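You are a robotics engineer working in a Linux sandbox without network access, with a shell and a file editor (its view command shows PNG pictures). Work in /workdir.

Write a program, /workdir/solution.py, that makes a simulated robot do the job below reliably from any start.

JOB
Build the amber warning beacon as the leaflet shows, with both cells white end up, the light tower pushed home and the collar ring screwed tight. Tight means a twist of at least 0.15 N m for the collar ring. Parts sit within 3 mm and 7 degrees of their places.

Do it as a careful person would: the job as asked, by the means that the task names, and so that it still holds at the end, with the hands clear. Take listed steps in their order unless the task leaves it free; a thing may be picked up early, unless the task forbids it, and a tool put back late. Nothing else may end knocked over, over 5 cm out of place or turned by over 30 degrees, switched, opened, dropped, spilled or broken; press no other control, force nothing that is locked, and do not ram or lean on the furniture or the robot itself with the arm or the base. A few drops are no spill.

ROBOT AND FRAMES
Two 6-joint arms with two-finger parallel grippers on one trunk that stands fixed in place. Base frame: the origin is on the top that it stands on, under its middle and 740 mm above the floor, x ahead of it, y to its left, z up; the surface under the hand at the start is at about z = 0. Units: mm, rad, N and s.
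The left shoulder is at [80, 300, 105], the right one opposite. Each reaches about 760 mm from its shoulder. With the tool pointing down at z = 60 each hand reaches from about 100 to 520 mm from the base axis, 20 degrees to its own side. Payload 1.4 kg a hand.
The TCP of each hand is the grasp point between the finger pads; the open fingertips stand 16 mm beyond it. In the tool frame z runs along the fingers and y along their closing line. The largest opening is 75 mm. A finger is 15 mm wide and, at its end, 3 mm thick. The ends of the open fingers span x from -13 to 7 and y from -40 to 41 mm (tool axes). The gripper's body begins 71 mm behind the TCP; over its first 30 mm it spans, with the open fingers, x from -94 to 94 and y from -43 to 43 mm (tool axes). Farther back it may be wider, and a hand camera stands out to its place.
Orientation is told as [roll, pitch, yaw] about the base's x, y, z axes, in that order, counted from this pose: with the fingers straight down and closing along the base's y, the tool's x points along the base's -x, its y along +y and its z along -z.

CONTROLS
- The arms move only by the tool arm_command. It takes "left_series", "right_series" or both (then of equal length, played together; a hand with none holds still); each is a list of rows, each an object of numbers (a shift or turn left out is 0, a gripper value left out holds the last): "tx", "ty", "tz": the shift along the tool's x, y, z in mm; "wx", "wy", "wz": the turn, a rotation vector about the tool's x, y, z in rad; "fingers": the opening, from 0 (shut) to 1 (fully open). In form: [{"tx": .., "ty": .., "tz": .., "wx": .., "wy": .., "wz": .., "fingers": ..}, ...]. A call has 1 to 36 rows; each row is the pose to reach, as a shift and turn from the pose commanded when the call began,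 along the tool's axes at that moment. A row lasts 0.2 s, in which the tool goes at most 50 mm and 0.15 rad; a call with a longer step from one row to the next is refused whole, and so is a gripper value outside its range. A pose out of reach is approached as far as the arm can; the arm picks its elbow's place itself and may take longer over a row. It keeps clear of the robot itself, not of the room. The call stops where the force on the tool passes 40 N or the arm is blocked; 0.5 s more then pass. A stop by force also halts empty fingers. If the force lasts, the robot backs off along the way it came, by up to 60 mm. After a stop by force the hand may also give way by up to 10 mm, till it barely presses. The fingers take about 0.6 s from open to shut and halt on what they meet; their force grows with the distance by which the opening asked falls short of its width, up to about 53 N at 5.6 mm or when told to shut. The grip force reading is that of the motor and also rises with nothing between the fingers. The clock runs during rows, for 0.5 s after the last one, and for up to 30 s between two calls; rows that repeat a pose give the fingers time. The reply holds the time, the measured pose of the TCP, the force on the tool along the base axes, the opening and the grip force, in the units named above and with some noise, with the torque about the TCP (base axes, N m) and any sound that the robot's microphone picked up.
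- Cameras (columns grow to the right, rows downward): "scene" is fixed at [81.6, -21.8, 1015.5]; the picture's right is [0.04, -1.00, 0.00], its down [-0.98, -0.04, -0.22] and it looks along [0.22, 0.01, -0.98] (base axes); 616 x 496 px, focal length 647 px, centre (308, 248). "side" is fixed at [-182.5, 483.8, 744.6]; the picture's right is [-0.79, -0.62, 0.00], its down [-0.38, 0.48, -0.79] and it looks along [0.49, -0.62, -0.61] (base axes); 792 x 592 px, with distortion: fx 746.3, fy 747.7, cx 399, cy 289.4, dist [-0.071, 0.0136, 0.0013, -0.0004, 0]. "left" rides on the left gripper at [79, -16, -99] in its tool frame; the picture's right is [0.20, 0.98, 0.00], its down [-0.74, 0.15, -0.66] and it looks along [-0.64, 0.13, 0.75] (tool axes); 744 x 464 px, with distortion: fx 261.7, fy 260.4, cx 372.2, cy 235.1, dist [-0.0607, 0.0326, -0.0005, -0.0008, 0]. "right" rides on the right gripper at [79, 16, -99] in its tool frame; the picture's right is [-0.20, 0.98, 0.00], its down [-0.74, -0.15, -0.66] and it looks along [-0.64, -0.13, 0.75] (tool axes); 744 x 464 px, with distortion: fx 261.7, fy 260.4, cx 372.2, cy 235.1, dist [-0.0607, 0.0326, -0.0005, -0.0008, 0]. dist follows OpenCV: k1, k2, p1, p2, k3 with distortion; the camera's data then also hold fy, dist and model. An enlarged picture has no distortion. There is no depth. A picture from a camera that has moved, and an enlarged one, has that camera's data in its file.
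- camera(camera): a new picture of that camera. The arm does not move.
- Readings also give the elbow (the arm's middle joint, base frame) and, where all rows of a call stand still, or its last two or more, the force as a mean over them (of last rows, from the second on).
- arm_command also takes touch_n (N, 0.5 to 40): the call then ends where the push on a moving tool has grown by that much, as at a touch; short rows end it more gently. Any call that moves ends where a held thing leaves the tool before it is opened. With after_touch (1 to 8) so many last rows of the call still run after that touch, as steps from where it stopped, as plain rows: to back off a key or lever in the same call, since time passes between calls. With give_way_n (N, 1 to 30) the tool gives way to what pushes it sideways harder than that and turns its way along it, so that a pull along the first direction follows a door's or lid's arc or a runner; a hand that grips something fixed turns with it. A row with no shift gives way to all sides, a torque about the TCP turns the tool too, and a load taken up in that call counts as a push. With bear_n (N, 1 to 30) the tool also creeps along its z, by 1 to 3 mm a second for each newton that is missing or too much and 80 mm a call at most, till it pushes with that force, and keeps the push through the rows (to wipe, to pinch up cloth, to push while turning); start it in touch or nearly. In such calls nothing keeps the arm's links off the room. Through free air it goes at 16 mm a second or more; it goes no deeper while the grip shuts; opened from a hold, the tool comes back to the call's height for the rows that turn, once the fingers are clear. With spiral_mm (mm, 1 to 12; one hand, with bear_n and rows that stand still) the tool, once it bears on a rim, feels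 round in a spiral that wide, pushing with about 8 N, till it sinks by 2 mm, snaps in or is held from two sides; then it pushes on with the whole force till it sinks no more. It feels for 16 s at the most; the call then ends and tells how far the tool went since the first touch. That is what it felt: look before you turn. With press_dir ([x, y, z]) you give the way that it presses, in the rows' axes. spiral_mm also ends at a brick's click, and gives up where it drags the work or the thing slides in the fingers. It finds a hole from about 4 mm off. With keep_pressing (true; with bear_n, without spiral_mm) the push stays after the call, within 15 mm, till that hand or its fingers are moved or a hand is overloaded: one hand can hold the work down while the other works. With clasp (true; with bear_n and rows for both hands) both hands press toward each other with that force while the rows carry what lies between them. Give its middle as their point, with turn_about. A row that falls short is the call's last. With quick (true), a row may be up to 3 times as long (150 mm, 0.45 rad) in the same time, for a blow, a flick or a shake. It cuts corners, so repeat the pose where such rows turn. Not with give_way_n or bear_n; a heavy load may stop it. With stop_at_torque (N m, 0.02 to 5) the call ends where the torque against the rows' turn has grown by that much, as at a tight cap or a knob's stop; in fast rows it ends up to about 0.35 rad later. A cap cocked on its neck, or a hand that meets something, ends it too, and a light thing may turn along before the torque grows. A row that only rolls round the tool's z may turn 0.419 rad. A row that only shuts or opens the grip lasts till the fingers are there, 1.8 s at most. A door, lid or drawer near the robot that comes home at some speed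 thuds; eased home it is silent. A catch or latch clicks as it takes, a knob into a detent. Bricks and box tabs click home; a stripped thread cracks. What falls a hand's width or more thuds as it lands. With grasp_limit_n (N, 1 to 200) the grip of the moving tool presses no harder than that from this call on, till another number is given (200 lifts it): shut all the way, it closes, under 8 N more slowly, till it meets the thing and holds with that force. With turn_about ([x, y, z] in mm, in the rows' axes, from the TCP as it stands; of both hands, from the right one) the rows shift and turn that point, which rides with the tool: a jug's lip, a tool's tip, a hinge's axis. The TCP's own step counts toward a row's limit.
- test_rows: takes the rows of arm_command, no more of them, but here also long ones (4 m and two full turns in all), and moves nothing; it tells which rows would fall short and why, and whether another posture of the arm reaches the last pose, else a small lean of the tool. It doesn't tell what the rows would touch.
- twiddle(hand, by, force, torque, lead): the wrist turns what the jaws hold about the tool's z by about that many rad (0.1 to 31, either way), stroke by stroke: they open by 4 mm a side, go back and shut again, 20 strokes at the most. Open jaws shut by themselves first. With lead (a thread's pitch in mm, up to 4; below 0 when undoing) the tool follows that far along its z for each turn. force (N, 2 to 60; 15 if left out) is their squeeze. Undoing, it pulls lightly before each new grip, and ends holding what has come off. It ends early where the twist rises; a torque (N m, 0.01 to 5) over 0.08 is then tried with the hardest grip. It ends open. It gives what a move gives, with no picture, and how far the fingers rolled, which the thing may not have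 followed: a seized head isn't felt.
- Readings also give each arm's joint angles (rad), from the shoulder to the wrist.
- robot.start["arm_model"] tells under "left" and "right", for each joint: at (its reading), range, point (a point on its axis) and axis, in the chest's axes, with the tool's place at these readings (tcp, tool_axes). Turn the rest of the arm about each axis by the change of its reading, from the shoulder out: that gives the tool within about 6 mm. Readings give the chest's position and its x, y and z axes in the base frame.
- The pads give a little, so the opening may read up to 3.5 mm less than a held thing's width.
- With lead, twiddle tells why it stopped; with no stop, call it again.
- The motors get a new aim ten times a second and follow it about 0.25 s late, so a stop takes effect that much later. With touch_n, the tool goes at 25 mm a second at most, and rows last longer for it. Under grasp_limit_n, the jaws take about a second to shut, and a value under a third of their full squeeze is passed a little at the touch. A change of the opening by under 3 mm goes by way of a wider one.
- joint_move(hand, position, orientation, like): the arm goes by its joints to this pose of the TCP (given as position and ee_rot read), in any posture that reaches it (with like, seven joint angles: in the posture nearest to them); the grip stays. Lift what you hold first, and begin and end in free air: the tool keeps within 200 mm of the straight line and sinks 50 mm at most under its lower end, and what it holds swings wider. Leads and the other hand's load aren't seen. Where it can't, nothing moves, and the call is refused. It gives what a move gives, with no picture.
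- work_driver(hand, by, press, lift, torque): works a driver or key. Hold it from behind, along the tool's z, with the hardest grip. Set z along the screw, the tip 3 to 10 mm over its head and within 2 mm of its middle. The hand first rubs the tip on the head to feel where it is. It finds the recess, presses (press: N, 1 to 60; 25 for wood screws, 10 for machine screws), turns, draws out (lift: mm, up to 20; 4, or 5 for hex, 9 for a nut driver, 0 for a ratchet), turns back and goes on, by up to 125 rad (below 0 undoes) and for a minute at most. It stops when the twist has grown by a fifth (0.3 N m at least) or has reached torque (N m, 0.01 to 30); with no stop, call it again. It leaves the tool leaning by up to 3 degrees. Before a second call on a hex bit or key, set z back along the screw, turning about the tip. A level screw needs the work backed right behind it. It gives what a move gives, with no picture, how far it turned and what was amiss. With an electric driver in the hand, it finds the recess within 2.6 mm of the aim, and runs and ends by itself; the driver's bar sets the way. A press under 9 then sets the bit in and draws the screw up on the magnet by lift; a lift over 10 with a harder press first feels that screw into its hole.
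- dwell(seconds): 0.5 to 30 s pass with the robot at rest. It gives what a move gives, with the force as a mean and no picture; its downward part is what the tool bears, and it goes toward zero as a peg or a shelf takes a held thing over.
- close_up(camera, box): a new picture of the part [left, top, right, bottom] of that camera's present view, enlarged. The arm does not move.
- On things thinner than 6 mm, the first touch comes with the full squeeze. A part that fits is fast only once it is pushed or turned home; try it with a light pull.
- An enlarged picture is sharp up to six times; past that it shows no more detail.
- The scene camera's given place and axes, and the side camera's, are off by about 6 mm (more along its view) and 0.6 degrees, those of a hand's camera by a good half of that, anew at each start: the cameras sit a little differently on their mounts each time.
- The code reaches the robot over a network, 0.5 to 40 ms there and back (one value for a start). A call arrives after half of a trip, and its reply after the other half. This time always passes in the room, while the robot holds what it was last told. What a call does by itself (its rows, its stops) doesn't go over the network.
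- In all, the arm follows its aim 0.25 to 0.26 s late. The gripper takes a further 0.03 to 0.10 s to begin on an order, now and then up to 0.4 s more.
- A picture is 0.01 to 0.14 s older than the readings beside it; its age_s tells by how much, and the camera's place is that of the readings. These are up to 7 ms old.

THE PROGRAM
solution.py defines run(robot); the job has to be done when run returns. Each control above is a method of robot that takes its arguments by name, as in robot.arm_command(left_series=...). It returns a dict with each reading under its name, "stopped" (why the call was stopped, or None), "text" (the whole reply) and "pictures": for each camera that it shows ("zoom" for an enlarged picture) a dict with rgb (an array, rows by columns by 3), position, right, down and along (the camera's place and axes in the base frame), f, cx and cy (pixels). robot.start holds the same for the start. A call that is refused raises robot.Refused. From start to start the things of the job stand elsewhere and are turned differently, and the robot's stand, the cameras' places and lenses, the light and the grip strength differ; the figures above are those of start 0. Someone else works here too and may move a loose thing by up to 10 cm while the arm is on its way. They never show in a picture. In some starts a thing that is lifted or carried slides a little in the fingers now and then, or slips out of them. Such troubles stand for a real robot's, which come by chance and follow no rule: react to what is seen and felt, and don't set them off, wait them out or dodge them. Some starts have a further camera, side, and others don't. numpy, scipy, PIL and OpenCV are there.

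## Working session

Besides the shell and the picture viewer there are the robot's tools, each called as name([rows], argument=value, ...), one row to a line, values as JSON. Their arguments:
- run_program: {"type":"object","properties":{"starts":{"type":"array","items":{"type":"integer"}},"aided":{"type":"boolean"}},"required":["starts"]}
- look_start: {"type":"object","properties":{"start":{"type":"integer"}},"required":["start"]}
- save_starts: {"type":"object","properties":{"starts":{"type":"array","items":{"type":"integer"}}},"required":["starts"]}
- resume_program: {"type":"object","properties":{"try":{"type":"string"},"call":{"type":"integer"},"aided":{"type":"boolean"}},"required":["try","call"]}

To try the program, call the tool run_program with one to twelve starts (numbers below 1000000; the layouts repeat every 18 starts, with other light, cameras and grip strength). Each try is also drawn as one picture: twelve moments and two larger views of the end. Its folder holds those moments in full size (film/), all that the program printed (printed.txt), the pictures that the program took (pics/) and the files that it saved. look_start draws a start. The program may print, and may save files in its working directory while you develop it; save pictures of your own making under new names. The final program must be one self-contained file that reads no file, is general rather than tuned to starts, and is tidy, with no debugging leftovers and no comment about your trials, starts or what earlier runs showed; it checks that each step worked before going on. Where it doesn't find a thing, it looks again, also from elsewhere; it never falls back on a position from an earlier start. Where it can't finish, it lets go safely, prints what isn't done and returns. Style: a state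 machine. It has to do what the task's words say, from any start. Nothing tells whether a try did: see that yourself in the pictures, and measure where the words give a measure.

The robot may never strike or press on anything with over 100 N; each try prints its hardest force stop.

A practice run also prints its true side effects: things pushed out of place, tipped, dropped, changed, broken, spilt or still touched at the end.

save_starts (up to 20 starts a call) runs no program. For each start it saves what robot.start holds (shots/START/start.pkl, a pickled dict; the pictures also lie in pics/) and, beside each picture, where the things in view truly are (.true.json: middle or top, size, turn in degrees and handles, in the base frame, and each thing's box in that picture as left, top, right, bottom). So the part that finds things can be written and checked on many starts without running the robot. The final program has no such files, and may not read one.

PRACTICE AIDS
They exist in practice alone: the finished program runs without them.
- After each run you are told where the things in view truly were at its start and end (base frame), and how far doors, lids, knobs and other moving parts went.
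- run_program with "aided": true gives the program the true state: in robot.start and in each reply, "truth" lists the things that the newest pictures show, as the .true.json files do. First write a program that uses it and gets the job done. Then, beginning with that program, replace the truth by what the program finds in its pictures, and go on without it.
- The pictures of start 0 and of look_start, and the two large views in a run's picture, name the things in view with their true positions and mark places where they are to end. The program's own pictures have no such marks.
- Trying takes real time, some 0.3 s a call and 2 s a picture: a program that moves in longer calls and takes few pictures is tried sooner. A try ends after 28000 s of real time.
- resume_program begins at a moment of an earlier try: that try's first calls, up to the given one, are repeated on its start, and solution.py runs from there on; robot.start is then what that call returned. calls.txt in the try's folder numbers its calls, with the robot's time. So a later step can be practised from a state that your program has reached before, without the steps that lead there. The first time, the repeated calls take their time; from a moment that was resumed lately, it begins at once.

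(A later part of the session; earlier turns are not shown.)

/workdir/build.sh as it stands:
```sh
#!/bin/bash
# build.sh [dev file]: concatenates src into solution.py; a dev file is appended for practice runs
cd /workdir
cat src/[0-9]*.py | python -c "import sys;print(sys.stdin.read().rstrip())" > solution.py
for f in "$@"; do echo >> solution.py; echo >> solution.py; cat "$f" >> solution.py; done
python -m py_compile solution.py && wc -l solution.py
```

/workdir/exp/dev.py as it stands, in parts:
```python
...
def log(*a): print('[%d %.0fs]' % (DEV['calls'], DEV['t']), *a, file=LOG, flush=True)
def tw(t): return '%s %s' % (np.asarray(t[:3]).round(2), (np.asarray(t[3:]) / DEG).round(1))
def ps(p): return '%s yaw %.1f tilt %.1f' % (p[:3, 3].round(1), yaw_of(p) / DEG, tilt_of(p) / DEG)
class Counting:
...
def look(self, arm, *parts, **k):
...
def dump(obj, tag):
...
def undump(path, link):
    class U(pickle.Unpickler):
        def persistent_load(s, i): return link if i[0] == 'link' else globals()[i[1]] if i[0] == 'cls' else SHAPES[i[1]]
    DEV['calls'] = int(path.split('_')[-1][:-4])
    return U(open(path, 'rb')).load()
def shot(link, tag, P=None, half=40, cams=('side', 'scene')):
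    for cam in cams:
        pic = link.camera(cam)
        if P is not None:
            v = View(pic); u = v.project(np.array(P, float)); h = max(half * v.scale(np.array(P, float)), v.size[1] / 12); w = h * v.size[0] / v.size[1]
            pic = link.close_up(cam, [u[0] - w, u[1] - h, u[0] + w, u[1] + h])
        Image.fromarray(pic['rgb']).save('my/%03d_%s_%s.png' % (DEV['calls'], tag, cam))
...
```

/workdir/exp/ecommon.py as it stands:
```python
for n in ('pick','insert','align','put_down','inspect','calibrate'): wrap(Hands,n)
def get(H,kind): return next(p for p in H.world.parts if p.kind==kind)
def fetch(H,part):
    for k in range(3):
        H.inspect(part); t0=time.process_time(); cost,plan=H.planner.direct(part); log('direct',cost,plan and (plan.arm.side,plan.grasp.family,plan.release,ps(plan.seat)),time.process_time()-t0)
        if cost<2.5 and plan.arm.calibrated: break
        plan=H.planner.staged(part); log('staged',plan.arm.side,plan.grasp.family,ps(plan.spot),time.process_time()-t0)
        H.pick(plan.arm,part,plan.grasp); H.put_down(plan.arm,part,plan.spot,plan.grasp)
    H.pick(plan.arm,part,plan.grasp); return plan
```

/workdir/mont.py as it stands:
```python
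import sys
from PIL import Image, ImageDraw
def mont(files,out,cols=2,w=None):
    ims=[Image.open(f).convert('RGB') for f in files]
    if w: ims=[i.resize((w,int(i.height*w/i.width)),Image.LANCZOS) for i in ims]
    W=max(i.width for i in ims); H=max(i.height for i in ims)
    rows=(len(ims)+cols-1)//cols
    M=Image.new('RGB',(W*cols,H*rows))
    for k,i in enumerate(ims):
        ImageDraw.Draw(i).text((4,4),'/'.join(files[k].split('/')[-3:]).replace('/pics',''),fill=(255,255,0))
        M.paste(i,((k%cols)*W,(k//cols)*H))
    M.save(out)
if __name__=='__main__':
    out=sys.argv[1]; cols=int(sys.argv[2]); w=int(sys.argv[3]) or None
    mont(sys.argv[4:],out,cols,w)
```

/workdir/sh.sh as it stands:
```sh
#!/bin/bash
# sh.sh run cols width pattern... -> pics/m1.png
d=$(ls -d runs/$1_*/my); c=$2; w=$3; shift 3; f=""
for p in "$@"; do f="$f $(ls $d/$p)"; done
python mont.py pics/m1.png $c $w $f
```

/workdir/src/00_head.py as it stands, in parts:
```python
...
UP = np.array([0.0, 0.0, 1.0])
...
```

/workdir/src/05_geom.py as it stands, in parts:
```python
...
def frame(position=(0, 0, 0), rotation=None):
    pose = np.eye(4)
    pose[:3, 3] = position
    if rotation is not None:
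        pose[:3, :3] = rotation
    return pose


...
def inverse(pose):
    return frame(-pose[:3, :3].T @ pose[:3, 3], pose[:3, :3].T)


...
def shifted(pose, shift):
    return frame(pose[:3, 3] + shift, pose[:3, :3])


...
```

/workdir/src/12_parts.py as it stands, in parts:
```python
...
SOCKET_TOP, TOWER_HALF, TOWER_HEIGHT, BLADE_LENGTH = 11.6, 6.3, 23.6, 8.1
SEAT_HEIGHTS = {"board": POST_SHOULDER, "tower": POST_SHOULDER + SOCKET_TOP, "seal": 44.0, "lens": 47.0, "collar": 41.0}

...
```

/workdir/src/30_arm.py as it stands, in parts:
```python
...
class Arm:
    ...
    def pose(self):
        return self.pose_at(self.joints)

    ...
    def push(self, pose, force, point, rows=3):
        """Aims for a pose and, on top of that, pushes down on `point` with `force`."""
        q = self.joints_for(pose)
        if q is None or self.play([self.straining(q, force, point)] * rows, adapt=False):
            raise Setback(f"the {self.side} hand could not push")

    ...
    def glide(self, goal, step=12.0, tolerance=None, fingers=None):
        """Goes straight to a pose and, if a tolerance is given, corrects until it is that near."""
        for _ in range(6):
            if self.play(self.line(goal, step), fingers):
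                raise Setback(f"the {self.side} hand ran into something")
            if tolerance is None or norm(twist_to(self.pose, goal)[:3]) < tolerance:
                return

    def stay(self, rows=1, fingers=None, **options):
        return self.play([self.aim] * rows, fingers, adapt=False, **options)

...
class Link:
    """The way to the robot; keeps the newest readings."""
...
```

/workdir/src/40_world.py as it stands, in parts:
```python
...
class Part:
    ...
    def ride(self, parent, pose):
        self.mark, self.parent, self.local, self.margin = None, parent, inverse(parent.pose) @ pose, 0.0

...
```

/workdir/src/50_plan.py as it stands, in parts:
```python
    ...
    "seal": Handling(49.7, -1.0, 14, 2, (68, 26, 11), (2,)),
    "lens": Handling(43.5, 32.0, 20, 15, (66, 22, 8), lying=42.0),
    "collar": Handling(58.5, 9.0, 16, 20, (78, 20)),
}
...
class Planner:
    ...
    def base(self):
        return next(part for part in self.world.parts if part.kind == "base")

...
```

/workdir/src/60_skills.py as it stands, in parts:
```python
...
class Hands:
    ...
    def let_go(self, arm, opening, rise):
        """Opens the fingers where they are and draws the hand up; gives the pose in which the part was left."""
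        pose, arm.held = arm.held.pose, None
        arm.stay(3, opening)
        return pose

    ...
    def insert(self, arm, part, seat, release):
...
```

```bash
cd /workdir && cat runs/020_start0/log.txt | cut -c1-170; ./sh.sh 020 3 600 '*seal.jpg' '*side.png'
```

```text
[253 0s] room 21.722948616583125
[254 286s]    arm r 2  F [-0.4, 0.0, 0.7] T [-0.01, 0.04, -0.02] w 62.0 0.2  
[255 286s] look base q 0.75 n 163 moved [ 0.21 -0.4   0.19] [-0.  -0.1 -0. ] sd [1.5 1.5 1.4] -> [ 270.7 -301.6    0.3] yaw 29.4 tilt 0.3
[256 288s]    arm r 5  F [0.6, 0.4, 0.7] T [-0.04, -0.01, 0.01] w 62.0 0.0  
[257 290s]    arm r 1 {'grasp_limit_n': 8} F [-0.5, -0.1, -0.4] T [0.01, 0.0, -0.01] w 49.0 10.6  
[258 290s] look base q 0.78 n 169 moved [0.02 0.37 0.2 ] [-0.1  0.   0. ] sd [1.5 1.5 1.4] -> [ 270.6 -300.9    0.3] yaw 29.5 tilt 0.4
[258 290s] look seal q 0.52 n 43 moved [ 0.55 -0.67  1.65] [-0.2 -0.3  0. ] sd [1. 1. 2.] -> [ 271.3 -301.3   46. ] yaw 29.5 tilt 0.5
[259 292s]    arm r 1  F [-0.6, -0.7, -0.4] T [0.01, 0.02, -0.02] w 62.0 0.0  
[260 293s]    arm r 3  F [-1.3, 0.4, 0.4] T [-0.01, -0.02, -0.02] w 62.0 0.1  
[261 293s] look base q 0.76 n 172 moved [-0.95 -0.31  0.81] [0.  0.1 0.1] sd [1.4 1.4 1.4] -> [ 269.6 -301.5    0.9] yaw 29.5 tilt 0.4
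[261 293s] look seal q 0.77 n 78 moved [0.77 0.01 0.45] [-0.2 -0.2  0. ] sd [1. 1. 2.] -> [ 270.5 -301.3   45.4] yaw 29.5 tilt 0.5
[261 293s] seal [ 0.6 -0.4 44.5] yaw -0.0 tilt 0.3
[263 293s] room 34.142560588124596
[264 297s]    arm r 16  F [0.4, -0.4, 0.0] T [-0.01, -0.03, -0.04] w 62.0 0.1  
[265 297s] look base q 0.73 n 160 moved [1.38 0.15 1.03] [-0.  -0.4  0.3] sd [1.5 1.5 1.4] -> [ 271.8 -301.1    1.2] yaw 29.8 tilt 0.4
[266 299s]    arm r 5  F [1.4, 0.1, 1.9] T [-0.02, 0.02, -0.03] w 62.0 0.0  
[267 300s]    arm r 1  F [0.5, -0.2, -1.7] T [-0.02, 0.03, 0.03] w 62.0 0.1  
[268 301s]    arm r 1  F [0.2, 0.5, -0.2] T [0.02, 0.0, -0.02] w 62.0 0.1  
[269 303s]    arm r 1 {'grasp_limit_n': 8} F [1.1, 0.2, 0.7] T [0.02, -0.01, -0.01] w 49.2 10.2  
[270 303s] look base q 0.74 n 165 moved [ 0.88 -0.25  0.52] [ 0.1 -0.2  0.1] sd [1.4 1.4 1.4] -> [ 271.5 -301.4    0.7] yaw 29.7 tilt 0.2
[270 303s] look seal q 0.79 n 62 moved [-0.02  0.52  1.61] [-0.1  1.4 -0. ] sd [1. 1. 2.] -> [ 271.4 -300.8   46.3] yaw 29.6 tilt 1.4
[271 305s]    arm r 1  F [-0.4, 1.0, -0.1] T [0.0, 0.02, -0.01] w 62.2 0.0  
[272 306s]    arm r 3  F [1.4, -1.2, 0.1] T [0.02, -0.01, 0.05] w 62.2 0.1  
[273 306s] look base q 0.74 n 164 moved [ 0.36 -0.21  1.25] [-0.  -0.1  0.3] sd [1.4 1.4 1.4] -> [ 271.  -301.4    1.4] yaw 29.8 tilt 0.3
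[273 306s] look seal q 0.81 n 79 moved [0.01 0.68 0.13] [ 0.1 -0.1 -0. ] sd [1. 1. 2.] -> [ 271.1 -300.5   45.5] yaw 29.8 tilt 0.2
[273 306s] seal [ 0.4  0.6 44.2] yaw -0.0 tilt 0.2
[275 306s] STATE 275 centred
```

View /workdir/pics/m1.png

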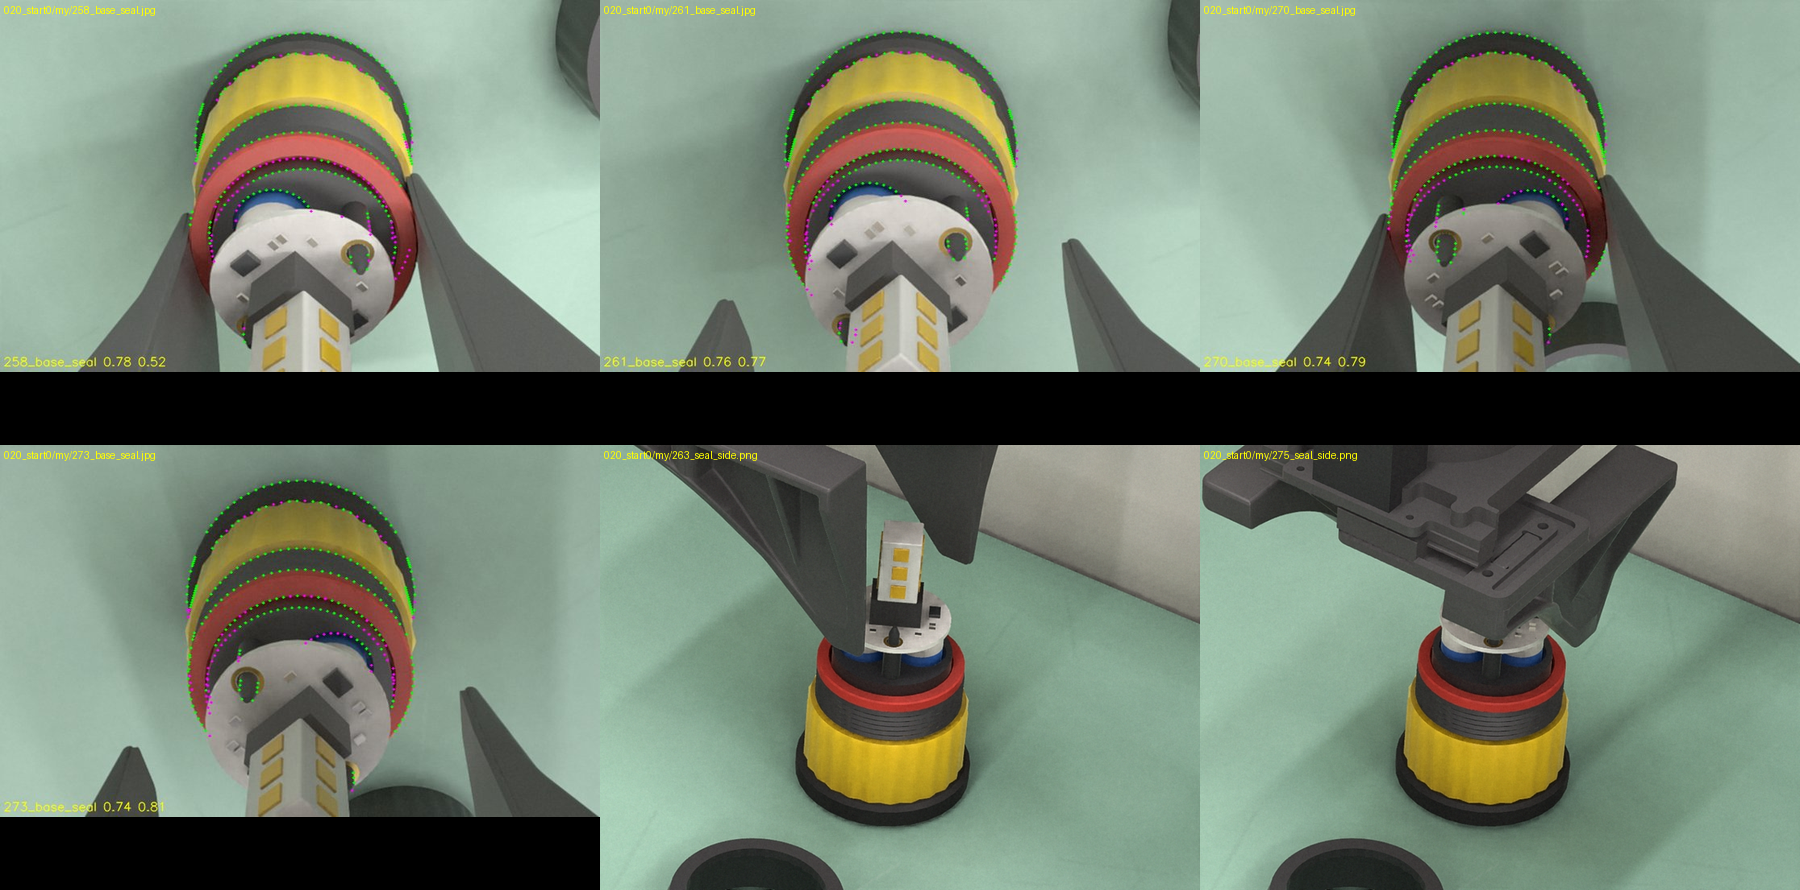

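```bash
cd /workdir
sed -i 's/"seal": 44.0, "lens": 47.0, "collar": 41.0/"seal": 46.0, "lens": 49.5, "collar": 41.0/' src/12_parts.py
sed -i 's/"lens": Handling(43.5, 32.0, 20, 15, (66, 22, 8), lying=42.0)/"lens": Handling(44.0, 22.0, 20, 15, (62, 26, 11), lying=42.0)/' src/50_plan.py
cat > exp/e3.py <<'EOF'
def run(robot):
    link=Link(Counting(robot)); H=undump('/workdir/runs/020_start0/state_275.pkl',link); W=H.world; arm=H.arms[0]; base=H.planner.base
    try:
        arm.stay(1,75,grasp_limit_n=200)
        part=get(H,'lens'); plan=H.plan=fetch(H,part); dump(H,'held')
        t=H.insert(arm,part,plan.seat,0); log('inserted',tw(t)); shot(link,'lens',base.pose[:3,3]+[0,0,60],60,['side']); dump(H,'in')
        H.let_go(arm,arm.opening+12,0); part.ride(base,base.pose@plan.seat); part.fitted=True
        a,b=H.look(arm,base,part); log('lens',b is not None and ps(inverse(a)@b))
        arm.glide(shifted(arm.pose,UP*45)); a,b=H.look(arm,base,part); log('lens',b is not None and ps(inverse(a)@b)); shot(link,'lens',base.pose[:3,3]+[0,0,60],60,['side']); dump(H,'lens done')
    except Exception: log(traceback.format_exc()); print(traceback.format_exc())
EOF
./build.sh exp/dev.py exp/ecommon.py exp/e3.py
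```

```text
1529 solution.py
```

resume_program(try="runs/020_start0", call=275, aided=true)

```text
start 0: the program ran to its end; ended at 347 s after 42 calls; force stops 0; side effects: none; picture: runs/021_start0/film.png
truly, at the start (base frame, mm): beacon base middle [424.0, -110.0, 37.0], turned 5.0 degrees; blue cell middle [445.0, -30.0, 14.0], turned -137.0 degrees; blue cell middle [162.0, -1.0, 14.0], turned 59.0 degrees; round flasher board middle [424.0, 112.0, 6.0], turned -21.0 degrees; seal ring middle [268.0, 46.0, 27.0], turned 92.0 degrees; amber lens middle [313.0, -100.0, 31.0], turned 10.0 degrees; light tower middle [394.0, -206.0, 7.0], turned 144.0 degrees; collar ring middle [260.0, -204.0, 10.0], turned -178.0 degrees; flasher board middle [416.0, 314.0, 21.0], turned -90.0 degrees; flasher board middle [372.0, 314.0, 21.0], turned -90.0 degrees; flasher board middle [416.0, 266.0, 21.0], turned -90.0 degrees; flasher board middle [372.0, 266.0, 21.0], turned -90.0 degrees; parts holder middle [393.0, 290.0, 10.0], turned -90.0 degrees; red lens middle [388.0, 410.0, 22.0], turned -94.0 degrees; speaker middle [273.0, 290.0, 9.0], turned 90.0 degrees; light bar base middle [273.0, 455.0, 16.0], turned -90.0 degrees
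truly, at the end (base frame, mm): beacon base middle [275.0, -303.0, 37.0], turned 30.0 degrees; seal ring middle [274.0, -303.0, 48.0], turned 26.0 degrees; amber lens middle [274.0, -302.0, 81.0], turned -33.0 degrees; collar ring middle [260.0, -204.0, 10.0], turned -178.0 degrees; flasher board middle [416.0, 314.0, 21.0], turned -90.0 degrees; flasher board middle [372.0, 314.0, 21.0], turned -90.0 degrees; flasher board middle [416.0, 266.0, 21.0], turned -90.0 degrees; flasher board middle [372.0, 266.0, 21.0], turned -90.0 degrees; parts holder middle [393.0, 290.0, 10.0], turned -90.0 degrees; red lens middle [388.0, 410.0, 22.0], turned -94.0 degrees; speaker middle [273.0, 290.0, 9.0], turned 90.0 degrees; light bar base middle [273.0, 455.0, 16.0], turned -90.0 degrees; leaflet middle [617.0, 455.0, 133.0], turned -90.0 degrees; parts holder middle [306.0, 47.0, 15.0], turned -88.0 degrees; leaflet middle [617.0, -49.0, 133.0], turned -89.0 degrees
```

```bash
cd /workdir && cat runs/021_start0/log.txt | cut -c1-170; ./sh.sh 021 4 480 '*.jpg' '*side.png'
```

```text
[276 307s]    arm r 1 {'grasp_limit_n': 200} F [0.3, 0.0, -0.4] T [0.0, 0.03, -0.01] w 75.0 0.2  
[276 307s] INSPECT lens
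[277 312s]    arm r 19  F [-1.0, -1.2, -0.9] T [0.02, 0.02, 0.0] w 75.0 0.1  
[278 312s] look lens q 0.77 n 97 moved [-2.19  3.12 -1.12] [ 0.3 -0.4  0. ] sd [12.3 12.1  1.4] -> [310.8 -96.9  -1.1] yaw 10.0 tilt 0.5
[278 312s] direct 0.21823356580239095 ('right', 0, 0, '[ 0.   0.  49.5] yaw -60.0 tilt 0.0') 0.547309337
[278 312s] PICK right lens 
[279 314s]    arm r 2  F [1.3, 0.8, 0.0] T [0.02, 0.01, 0.01] w 64.0 0.0  
[280 314s] look lens q 0.74 n 95 moved [ 0.21  0.27 -0.52] [-0.3  0.3 -0. ] sd [1.7 1.7 1.4] -> [310.7 -97.   -0.6] yaw 8.8 tilt 0.4
[281 315s]    arm r 1  F [1.4, 0.3, -0.5] T [0.03, 0.0, -0.01] w 64.0 0.0  
[282 316s]    arm r 4  F [-0.5, 0.0, 0.1] T [0.01, -0.02, -0.02] w 64.0 0.1  
[283 316s] look lens q 0.85 n 111 moved [-0.14 -0.47 -1.06] [-0.3  0.4 -0. ] sd [1.5 1.5 1.4] -> [310.4 -97.5  -1.1] yaw 12.4 tilt 0.5
[284 318s]    arm r 3  F [1.4, -0.3, 0.8] T [-0.01, -0.01, -0.03] w 64.0 0.1  
[285 318s] look lens q 0.85 n 111 moved [-0.08 -0.11 -0.7 ] [-0.4  0.5 -0. ] sd [1.5 1.5 1.4] -> [310.4 -97.3  -0.8] yaw 12.1 tilt 0.6
[286 319s]    arm r 2  F [0.0, 0.1, 0.8] T [0.02, -0.02, 0.03] w 49.0 0.1  
[287 320s]    arm r 1 {'grasp_limit_n': 15} F [0.7, 0.6, 0.8] T [-0.05, 0.03, 0.01] w 42.8 11.9  
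[288 322s]    arm r 7  F [-0.1, -0.4, -1.1] T [0.03, 0.01, 0.0] w 42.8 12.6  
[289 322s] look lens q 0.86 n 91 moved [-0.18 -0.13 -0.18] [ 0.   0.1 -0. ] sd [1.9 1.7 2.5] -> [309.7 -97.8  44.9] yaw 12.7 tilt 1.0
[289 322s] STATE 289 held
[289 322s] INSERT right lens  0
[290 326s]    arm r 16  F [0.9, 0.3, 1.2] T [0.01, 0.0, -0.02] w 42.8 11.7  
[290 326s] ALIGN right lens  62 1.5
[291 326s] look base q 0.86 n 177 moved [ 0.14 -0.57  0.94] [ 0.  -0.3 -0.1] sd [1.4 1.4 1.4] -> [ 270.8 -301.8    1.1] yaw 29.5 tilt 0.3
[291 326s] look lens q 0.82 n 87 moved [ 0.04 -0.1  -0.06] [-0.1 -0.1  0. ] sd [2.5 0.6 2.5] -> [ 270.  -301.3  114.2] yaw -29.9 tilt 0.5
[292 328s]    arm r 1  F [0.0, 0.3, 0.4] T [0.02, -0.03, 0.04] w 42.8 12.1  
[293 328s] look base q 0.84 n 174 moved [-0.05  0.09  0.58] [-0.  -0.2 -0.1] sd [1.4 1.4 1.4] -> [ 270.7 -301.1    0.8] yaw 29.5 tilt 0.3
[293 328s] look lens q 0.82 n 87 moved [-0.05 -0.08 -0.11] [-0.1  0.2 -0. ] sd [2.5 0.6 2.5] -> [ 269.7 -301.4  113.6] yaw -30.1 tilt 0.6
[294 331s]    arm r 8  F [0.7, 0.2, 0.5] T [0.02, 0.02, 0.0] w 42.8 12.1  
[294 331s] ALIGN right lens  26 0.45
[295 331s] look base q 0.92 n 159 moved [ 0.12 -0.07  0.71] [-0.1 -0.1  0. ] sd [1.4 1.4 1.4] -> [ 270.8 -301.3    0.9] yaw 29.6 tilt 0.3
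[295 331s] look lens q 0.95 n 100 moved [ 1.24 -0.32  0.05] [-0.5 -1.9  0. ] sd [2.5 0.6 2.5] -> [ 271.3 -301.9   76.4] yaw -30.6 tilt 2.0
[296 332s]    arm r 1  F [-2.8, -1.6, -1.3] T [-0.01, 0.0, 0.02] w 42.8 12.2  
[297 332s] look base q 0.91 n 160 moved [-1.22  0.25  0.76] [ 0.   0.1 -0. ] sd [1.4 1.4 1.4] -> [ 269.5 -301.     1. ] yaw 29.6 tilt 0.3
[297 332s] look lens q 0.97 n 103 moved [ 0.47 -0.2  -0.21] [-0.3 -0.8 -0. ] sd [2.5 0.6 2.5] -> [ 269.8 -301.6   75.7] yaw -30.9 tilt 1.4
[298 333s]    arm r 1  F [1.5, -0.7, -0.6] T [0.0, 0.03, 0.02] w 42.8 12.3  
[299 333s] look base q 0.92 n 162 moved [-0.07  0.77  0.71] [-0.1 -0.1  0.1] sd [1.4 1.4 1.4] -> [ 270.6 -300.4    0.9] yaw 29.6 tilt 0.3
[299 333s] look lens q 0.95 n 100 moved [ 0.49 -0.21 -0.2 ] [-0.3 -0.8  0. ] sd [2.5 0.6 2.5] -> [ 271.5 -300.9   75.5] yaw -30.5 tilt 1.0
[300 334s]    arm r 1  F [0.0, 0.3, 0.1] T [-0.02, 0.0, -0.05] w 42.8 12.3  
[301 334s] look base q 0.93 n 163 moved [0.04 0.94 0.72] [ 0.  -0.1  0. ] sd [1.4 1.4 1.4] -> [ 270.7 -300.2    1. ] yaw 29.6 tilt 0.2
[301 334s] look lens q 0.95 n 100 moved [ 0.48 -0.22 -0.2 ] [-0.3 -0.8  0. ] sd [2.5 0.6 2.5] -> [ 271.6 -300.8   75.5] yaw -30.4 tilt 1.0
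[302 336s]    arm r 1  F [0.5, -1.3, 0.1] T [0.02, 0.01, -0.01] w 42.8 12.4  
[303 336s] look base q 0.91 n 160 moved [-0.52  0.79  0.8 ] [ 0.  -0.   0.1] sd [1.4 1.4 1.4] -> [ 270.2 -300.3    1. ] yaw 29.6 tilt 0.3
[303 336s] look lens q 0.95 n 100 moved [ 0.44 -0.2  -0.18] [-0.3 -0.8  0. ] sd [2.5 0.6 2.5] -> [ 271.  -300.6   75.7] yaw -30.4 tilt 0.9
[304 338s]    arm r 3  F [0.2, -0.2, 1.1] T [0.02, -0.01, 0.02] w 42.8 12.3  
[304 338s] ALIGN right lens  11 0.45
[305 338s] look base q 0.95 n 133 moved [-0.24  0.56  0.35] [-0.1  0.   0. ] sd [1.4 1.4 1.4] -> [ 270.4 -300.5    0.6] yaw 29.6 tilt 0.4
[305 338s] look lens q 0.96 n 101 moved [ 0.52 -0.18 -0.17] [-0.3 -0.9  0. ] sd [2.5 0.6 2.5] -> [ 271.  -300.6   63. ] yaw -30.4 tilt 1.1
[306 339s]    arm r 1  F [0.2, -0.2, 0.1] T [0.03, -0.01, 0.01] w 42.8 11.9  
[307 339s] look base q 0.95 n 131 moved [-0.15  0.71  0.44] [-0.1  0.   0. ] sd [1.4 1.4 1.4] -> [ 270.5 -300.4    0.7] yaw 29.6 tilt 0.4
[307 339s] look lens q 0.96 n 101 moved [ 0.48 -0.21 -0.2 ] [-0.3 -0.8  0. ] sd [2.5 0.6 2.5] -> [ 271.1 -300.3   61.6] yaw -30.4 tilt 1.1
[308 341s]    arm r 6  F [-0.1, 0.9, 0.7] T [-0.01, -0.05, 0.0] w 42.8 12.3  
[309 341s] look base q 0.92 n 128 moved [-0.41  0.55  0.46] [-0.   0.1 -0. ] sd [2.1 2.1 1.4] -> [ 270.3 -300.5    0.7] yaw 29.6 tilt 0.4
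[309 341s] look lens q 0.95 n 100 moved [ 0.54 -0.31 -0.24] [-0.4 -0.8  0. ] sd [2.5 0.6 2.5] -> [ 271.5 -300.4   50. ] yaw -30.4 tilt 0.9
[309 341s] inserted [0.54 0.06 0.  ] [ 0. -0.  0.]
[311 341s] STATE 311 in
[312 344s]    arm r 3  F [0.0, -0.4, -0.3] T [0.01, -0.01, 0.02] w 54.8 0.0  
[313 344s] look base q 0.91 n 130 moved [-0.48  0.21  0.55] [-0.1  0.1 -0. ] sd [1.6 1.6 1.4] -> [ 270.  -300.4    0.8] yaw 29.6 tilt 0.4
[313 344s] look lens q 0.92 n 119 moved [ 0.91 -0.16 -0.79] [-0.2 -1.4  0. ] sd [1. 1. 2.] -> [ 271.1 -300.3   49.5] yaw -30.4 tilt 1.3
[313 344s] lens [ 0.7 -0.6 48.7] yaw -60.0 tilt 1.4
[314 346s]    arm r 4  F [-1.3, -0.5, -0.6] T [-0.01, 0.02, 0.0] w 54.8 0.0  
[315 346s] look base q 0.88 n 123 moved [-0.99 -0.01  0.82] [-0.1  0.2 -0. ] sd [1.5 1.5 1.4] -> [ 269.4 -300.6    1.1] yaw 29.6 tilt 0.5
[315 346s] look lens q 0.86 n 110 moved [ 0.58 -0.1  -0.41] [-0.1 -0.9  0. ] sd [1. 1. 2.] -> [ 270.3 -300.3   50.2] yaw -30.4 tilt 0.8
[315 346s] lens [ 0.4 -0.3 49.1] yaw -60.0 tilt 0.9
[317 346s] STATE 317 lens done
```

View /workdir/pics/m1.png

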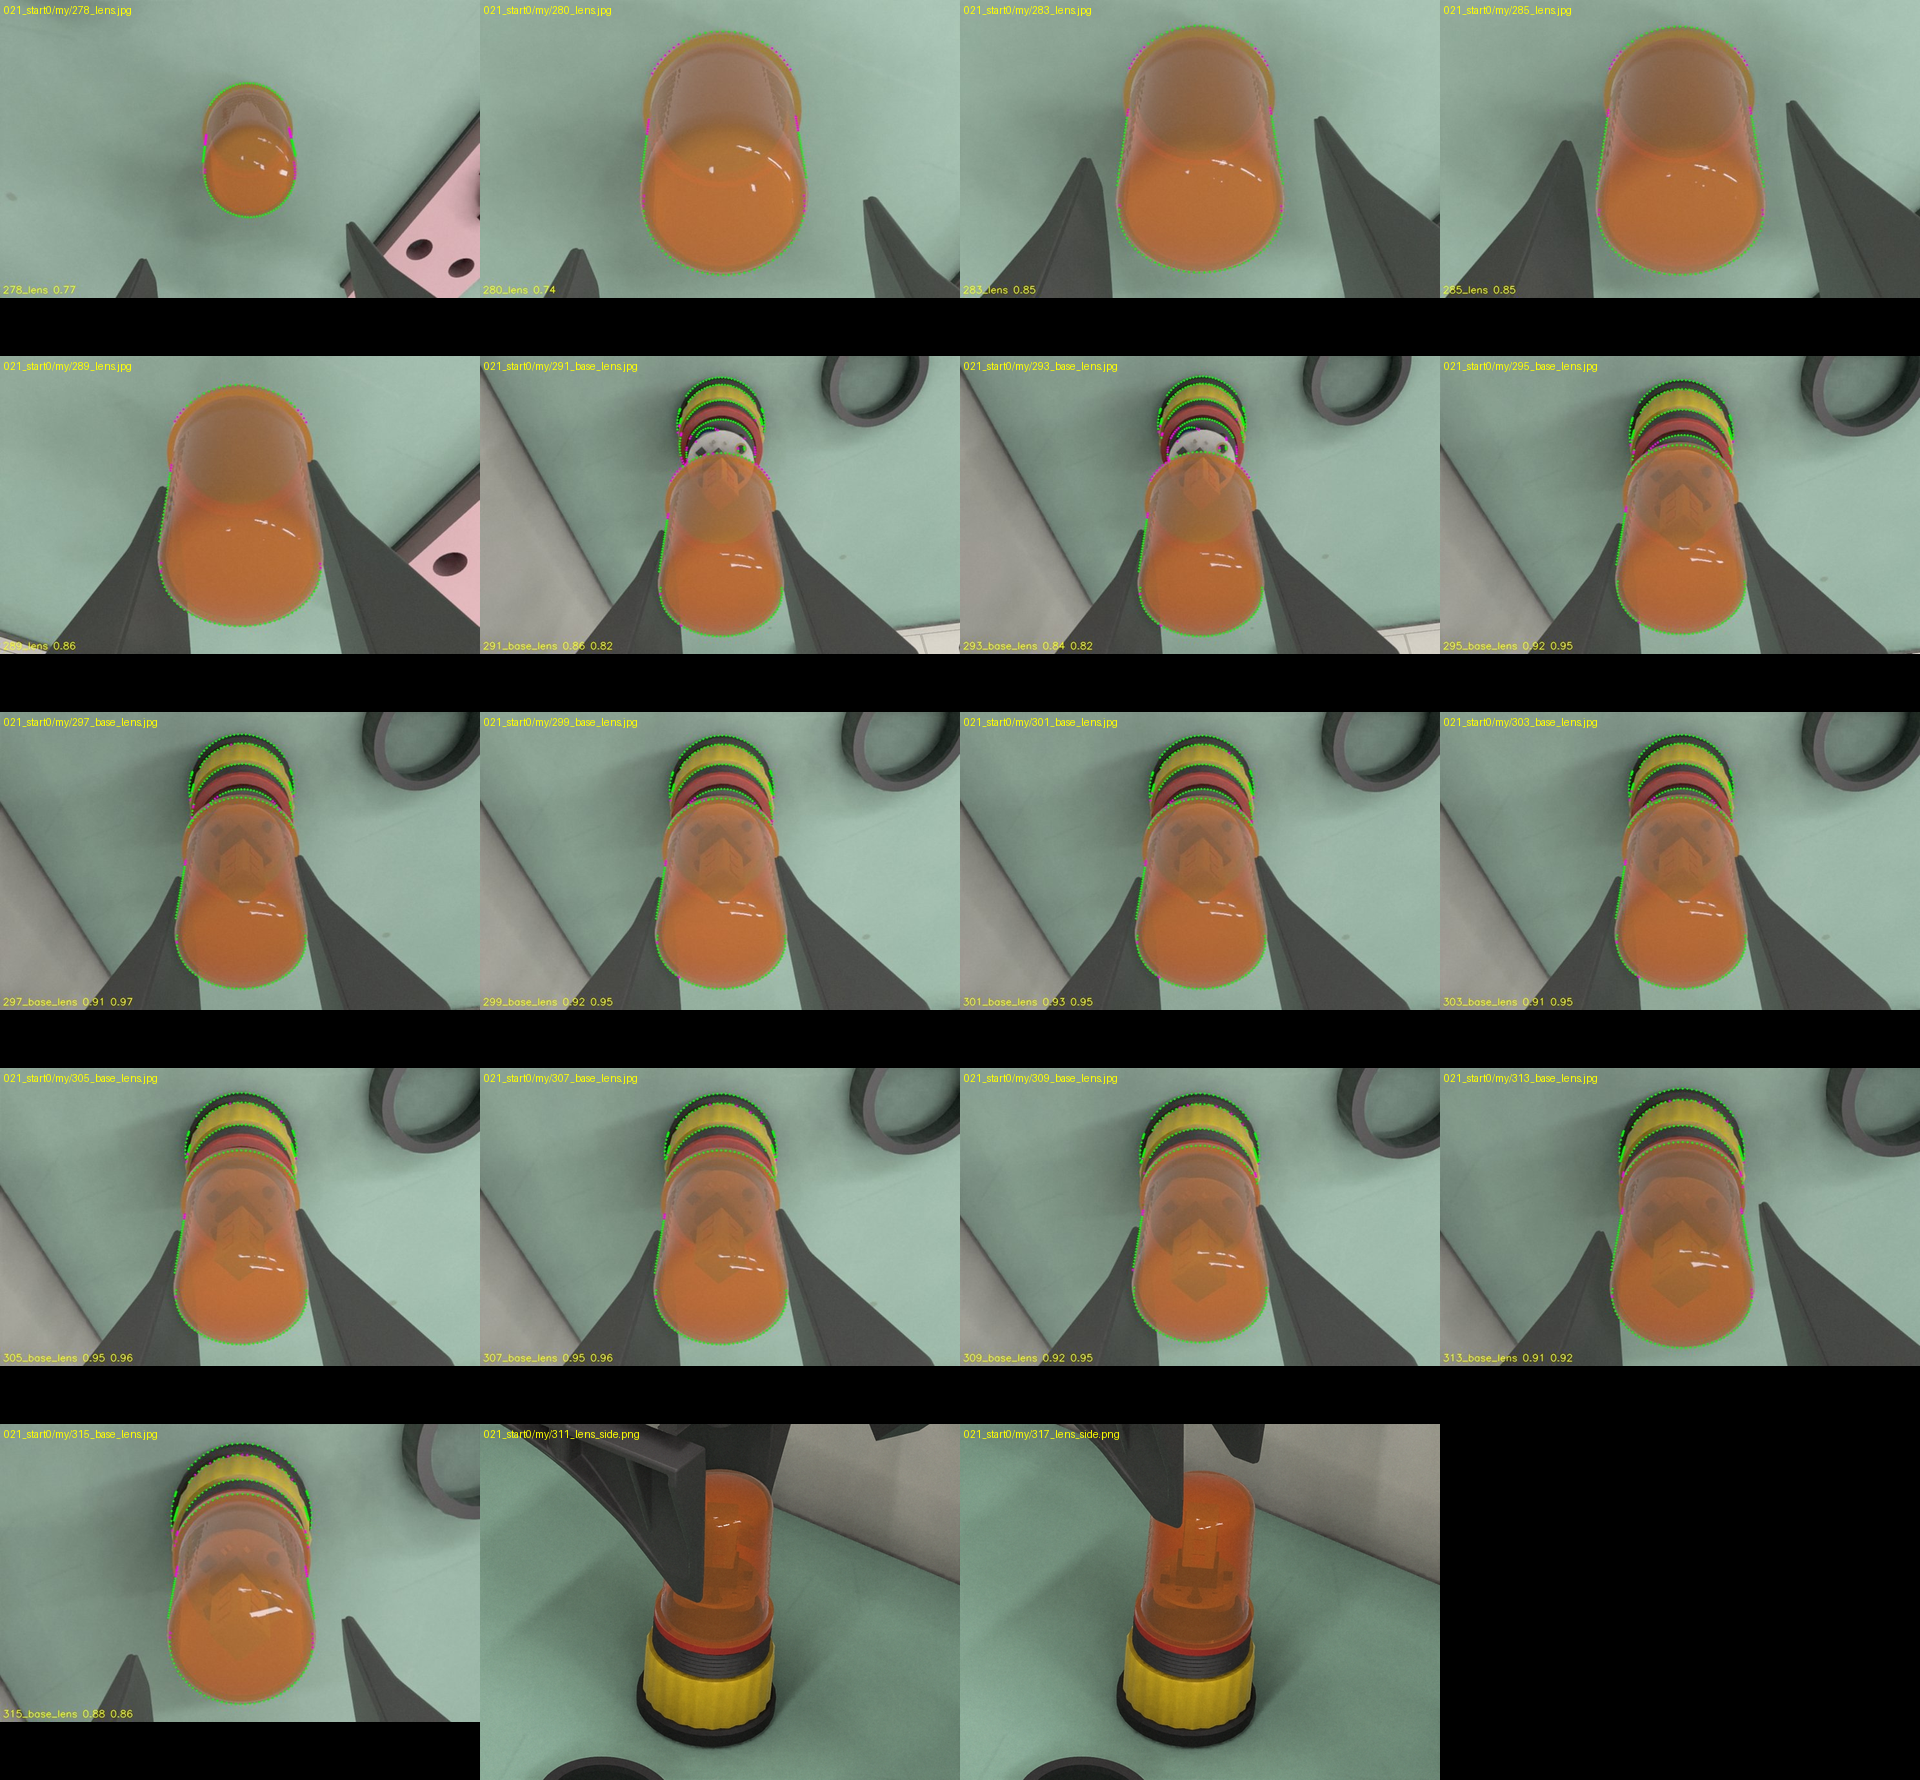

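```bash
cd /workdir
sed -i 's/"seal": 46.0, "lens": 49.5, "collar": 41.0/"seal": 46.0, "lens": 50.0, "collar": 45.0/' src/12_parts.py
sed -i 's/"collar": Handling(58.5, 9.0, 16, 20, (78, 20))/"collar": Handling(58.5, 8.0, 16, 20, (72, 44, 10))/' src/50_plan.py
cat > exp/e3.py <<'EOF'
def run(robot):
    link=Link(Counting(robot)); H=undump('/workdir/runs/021_start0/state_317.pkl',link); W=H.world; arm=H.arms[0]; base=H.planner.base
    try:
        arm.stay(1,75,grasp_limit_n=200)
        part=get(H,'collar'); plan=H.plan=fetch(H,part); dump(H,'held')
        t=H.insert(arm,part,plan.seat,2); log('inserted',tw(t)); s=arm.pose
        for k in range(5):
            arm.push(frame([*s[:2,3],arm.pose[2,3]-1.5],s[:3,:3]),2,part.pose[:3,3]); log('z',part.pose[2,3])
        a,b=H.look(arm,base,part); log('collar',b is not None and ps(inverse(a)@b))
        shot(link,'collar',base.pose[:3,3]+[0,0,50],50,['side']); dump(H,'in')
    except Exception: log(traceback.format_exc()); print(traceback.format_exc())
EOF
./build.sh exp/dev.py exp/ecommon.py exp/e3.py
```

```text
1530 solution.py
```

resume_program(try="runs/021_start0", call=317, aided=true)

```text
start 0: the program ran to its end; ended at 388 s after 42 calls; force stops 0; side effects: bc collar is still touched; picture: runs/022_start0/film.png
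truly, at the start (base frame, mm): beacon base middle [424.0, -110.0, 37.0], turned 5.0 degrees; blue cell middle [445.0, -30.0, 14.0], turned -137.0 degrees; blue cell middle [162.0, -1.0, 14.0], turned 59.0 degrees; round flasher board middle [424.0, 112.0, 6.0], turned -21.0 degrees; seal ring middle [268.0, 46.0, 27.0], turned 92.0 degrees; amber lens middle [313.0, -100.0, 31.0], turned 10.0 degrees; light tower middle [394.0, -206.0, 7.0], turned 144.0 degrees; collar ring middle [260.0, -204.0, 10.0], turned -178.0 degrees; flasher board middle [416.0, 314.0, 21.0], turned -90.0 degrees; flasher board middle [372.0, 314.0, 21.0], turned -90.0 degrees; flasher board middle [416.0, 266.0, 21.0], turned -90.0 degrees; flasher board middle [372.0, 266.0, 21.0], turned -90.0 degrees; parts holder middle [393.0, 290.0, 10.0], turned -90.0 degrees; red lens middle [388.0, 410.0, 22.0], turned -94.0 degrees; speaker middle [273.0, 290.0, 9.0], turned 90.0 degrees; light bar base middle [273.0, 455.0, 16.0], turned -90.0 degrees
truly, at the end (base frame, mm): beacon base middle [274.0, -302.0, 37.0], turned 31.0 degrees; amber lens middle [274.0, -302.0, 81.0], turned -33.0 degrees; collar ring middle [274.0, -302.0, 52.0], turned 152.0 degrees; flasher board middle [416.0, 314.0, 21.0], turned -90.0 degrees; flasher board middle [372.0, 314.0, 21.0], turned -90.0 degrees; flasher board middle [416.0, 266.0, 21.0], turned -90.0 degrees; flasher board middle [372.0, 266.0, 21.0], turned -90.0 degrees; parts holder middle [393.0, 290.0, 10.0], turned -90.0 degrees; red lens middle [388.0, 410.0, 22.0], turned -94.0 degrees; speaker middle [273.0, 290.0, 9.0], turned 90.0 degrees; light bar base middle [273.0, 455.0, 16.0], turned -90.0 degrees; leaflet middle [617.0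, 455.0, 133.0], turned -90.0 degrees; parts holder middle [306.0, 47.0, 15.0], turned -88.0 degrees; leaflet middle [617.0, -49.0, 133.0], turned -89.0 degrees
```

```bash
cd /workdir && cat runs/022_start0/log.txt | cut -c1-150 | tail -42; f=$(ls runs/022_start0/my/*.jpg); python mont.py pics/m1.png 3 480 $(echo "$f" | sed -n '3p;5p;6p') $(echo "$f" | tail -2) runs/022_start0/my/*side.png
```

```text
[335 365s] look collar q 0.98 n 157 moved [ 0.26 -0.07 -0.45] [-0.1 -0.1 -0. ] sd [2.5 0.6 2.5] -> [ 270.8 -302.3  117.6] yaw 149.5 tilt 0.5
[336 367s]    arm r 6  F [0.0, 0.0, 0.8] T [0.0, 0.02, -0.01] w 57.5 15.7  
[336 367s] ALIGN right collar  44 0.45
[337 367s] look base q 0.92 n 128 moved [ 0.67 -0.54  0.4 ] [-0.  -0.1  0. ] sd [1.5 1.5 1.4] -> [ 271.1 -301.5    0.7] yaw 29.6 tilt 0.3
[337 367s] look collar q 0.97 n 123 moved [ 0.18 -0.03 -0.36] [-0.1  0.2 -0. ] sd [2.5 0.6 2.5] -> [ 271.2 -301.9   90.7] yaw 149.2 tilt 0.4
[338 369s]    arm r 1  F [0.9, -0.8, 0.6] T [0.0, 0.03, 0.03] w 57.5 16.1  
[339 369s] look base q 0.92 n 129 moved [0.55 0.59 0.64] [-0.1 -0.2  0. ] sd [1.4 1.4 1.4] -> [ 271.1 -300.4    0.9] yaw 29.6 tilt 0.4
[339 369s] look collar q 0.97 n 123 moved [ 0.23 -0.09 -0.36] [-0.1 -0.1  0. ] sd [2.5 0.6 2.5] -> [ 271.3 -300.9   89.4] yaw 149.5 tilt 0.5
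[340 370s]    arm r 1  F [0.3, -0.6, 0.2] T [0.01, 0.02, 0.01] w 57.5 16.2  
[341 370s] look base q 0.91 n 129 moved [0.19 0.53 0.65] [-0.1 -0.1  0. ] sd [1.4 1.4 1.4] -> [ 270.8 -300.4    1. ] yaw 29.6 tilt 0.4
[341 370s] look collar q 0.97 n 123 moved [ 0.24 -0.09 -0.36] [-0.1 -0.1  0. ] sd [2.5 0.6 2.5] -> [ 271.1 -300.8   89.3] yaw 149.5 tilt 0.4
[342 373s]    arm r 7  F [0.4, 0.7, 0.7] T [-0.02, 0.02, -0.05] w 57.5 16.0  
[342 373s] ALIGN right collar  10 0.45
[343 373s] look base q 0.92 n 126 moved [ 0.04 -0.55  0.05] [-0.  -0.1  0. ] sd [1.4 1.4 1.4] -> [ 270.7 -301.5    0.4] yaw 29.6 tilt 0.3
[343 373s] look collar q 0.74 n 69 moved [ 0.26 -0.07 -0.43] [-0.1 -0.1 -0. ] sd [2.5 0.6 2.5] -> [ 271.2 -301.9   55.7] yaw 149.2 tilt 0.5
[344 374s]    arm r 1  F [-0.2, 0.1, -0.3] T [0.04, 0.0, -0.01] w 57.5 15.9  
[345 374s] look base q 0.88 n 118 moved [0.03 0.64 0.5 ] [ 0.  -0.1  0. ] sd [1.4 1.4 1.4] -> [ 270.7 -300.3    0.8] yaw 29.6 tilt 0.3
[345 374s] look collar q 0.82 n 77 moved [ 0.24 -0.1  -0.47] [-0.1  0.1  0. ] sd [2.5 0.6 2.5] -> [ 270.3 -300.5   54.2] yaw 149.5 tilt 0.4
[346 376s]    arm r 1  F [-0.3, 0.2, -0.5] T [0.02, 0.0, 0.02] w 57.5 15.9  
[347 376s] look base q 0.88 n 117 moved [-0.32  0.52  0.51] [ 0.  0. -0.] sd [1.4 1.4 1.4] -> [ 270.3 -300.4    0.8] yaw 29.6 tilt 0.4
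[347 376s] look collar q 0.79 n 74 moved [ 0.27 -0.09 -0.52] [-0.1  0.   0. ] sd [2.5 0.6 2.5] -> [ 270.1 -299.9   54.1] yaw 149.8 tilt 0.5
[348 378s]    arm r 1  F [-0.1, -0.2, -0.4] T [0.03, 0.01, -0.01] w 57.5 16.4  
[349 378s] look base q 0.88 n 119 moved [-0.09  0.12  0.47] [-0.1 -0.   0. ] sd [1.4 1.4 1.4] -> [ 270.6 -300.7    0.8] yaw 29.6 tilt 0.4
[349 378s] look collar q 0.79 n 74 moved [ 0.25 -0.07 -0.49] [-0.   0.1 -0. ] sd [2.5 0.6 2.5] -> [ 270.6 -300.    54.6] yaw 149.8 tilt 0.7
[350 380s]    arm r 4  F [0.7, -0.2, 0.8] T [0.01, 0.02, 0.01] w 57.5 15.5  
[351 380s] look base q 0.86 n 110 moved [ 0.32  0.16 -0.08] [ 0.  0. -0.] sd [2.1 2.1 1.4] -> [ 271.  -300.7    0.3] yaw 29.6 tilt 0.4
[351 380s] look collar q 0.80 n 73 moved [ 0.22 -0.09 -0.49] [-0.  0. -0.] sd [2.5 0.6 2.5] -> [ 271.7 -299.8   49.1] yaw 149.7 tilt 0.6
[351 380s] inserted [0.38 0.78 4.29] [-0.3 -0.1  0.2]
[352 382s]    arm r 3  F [0.6, 0.3, 0.3] T [0.04, 0.02, 0.01] w 57.5 16.2  
[352 382s] z 47.87729412126049
[353 384s]    arm r 3  F [-0.1, 0.2, 0.5] T [0.01, 0.01, 0.01] w 57.5 15.9  
[353 384s] z 45.3757032725073
[354 385s]    arm r 3  F [-1.5, -1.8, 0.5] T [0.1, -0.06, 0.03] w 57.5 15.4  
[354 385s] z 41.847237738152344
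[355 386s]    arm r 3  F [-0.1, -0.1, 3.9] T [0.16, -0.04, -0.01] w 57.5 16.1  
[355 386s] z 41.43859574386601
[356 387s]    arm r 3  F [-0.4, 0.5, 3.5] T [0.12, -0.03, 0.0] w 57.5 15.7  
[356 387s] z 41.142122815747825
[357 387s] look base q 0.80 n 74 moved [-0.17 -0.17 -0.42] [ 0.   0.1 -0. ] sd [1.6 1.6 1.4] -> [ 270.7 -300.9   -0.1] yaw 29.6 tilt 0.4
[357 387s] look collar q 0.77 n 68 moved [ 0.25 -0.05 -0.52] [ 0. -0.  0.] sd [2.5 0.6 2.5] -> [ 271.4 -300.5   40.6] yaw 149.8 tilt 0.7
[357 387s] collar [ 0.4  0.1 41.2] yaw 120.2 tilt 0.3
[359 387s] STATE 359 in
```

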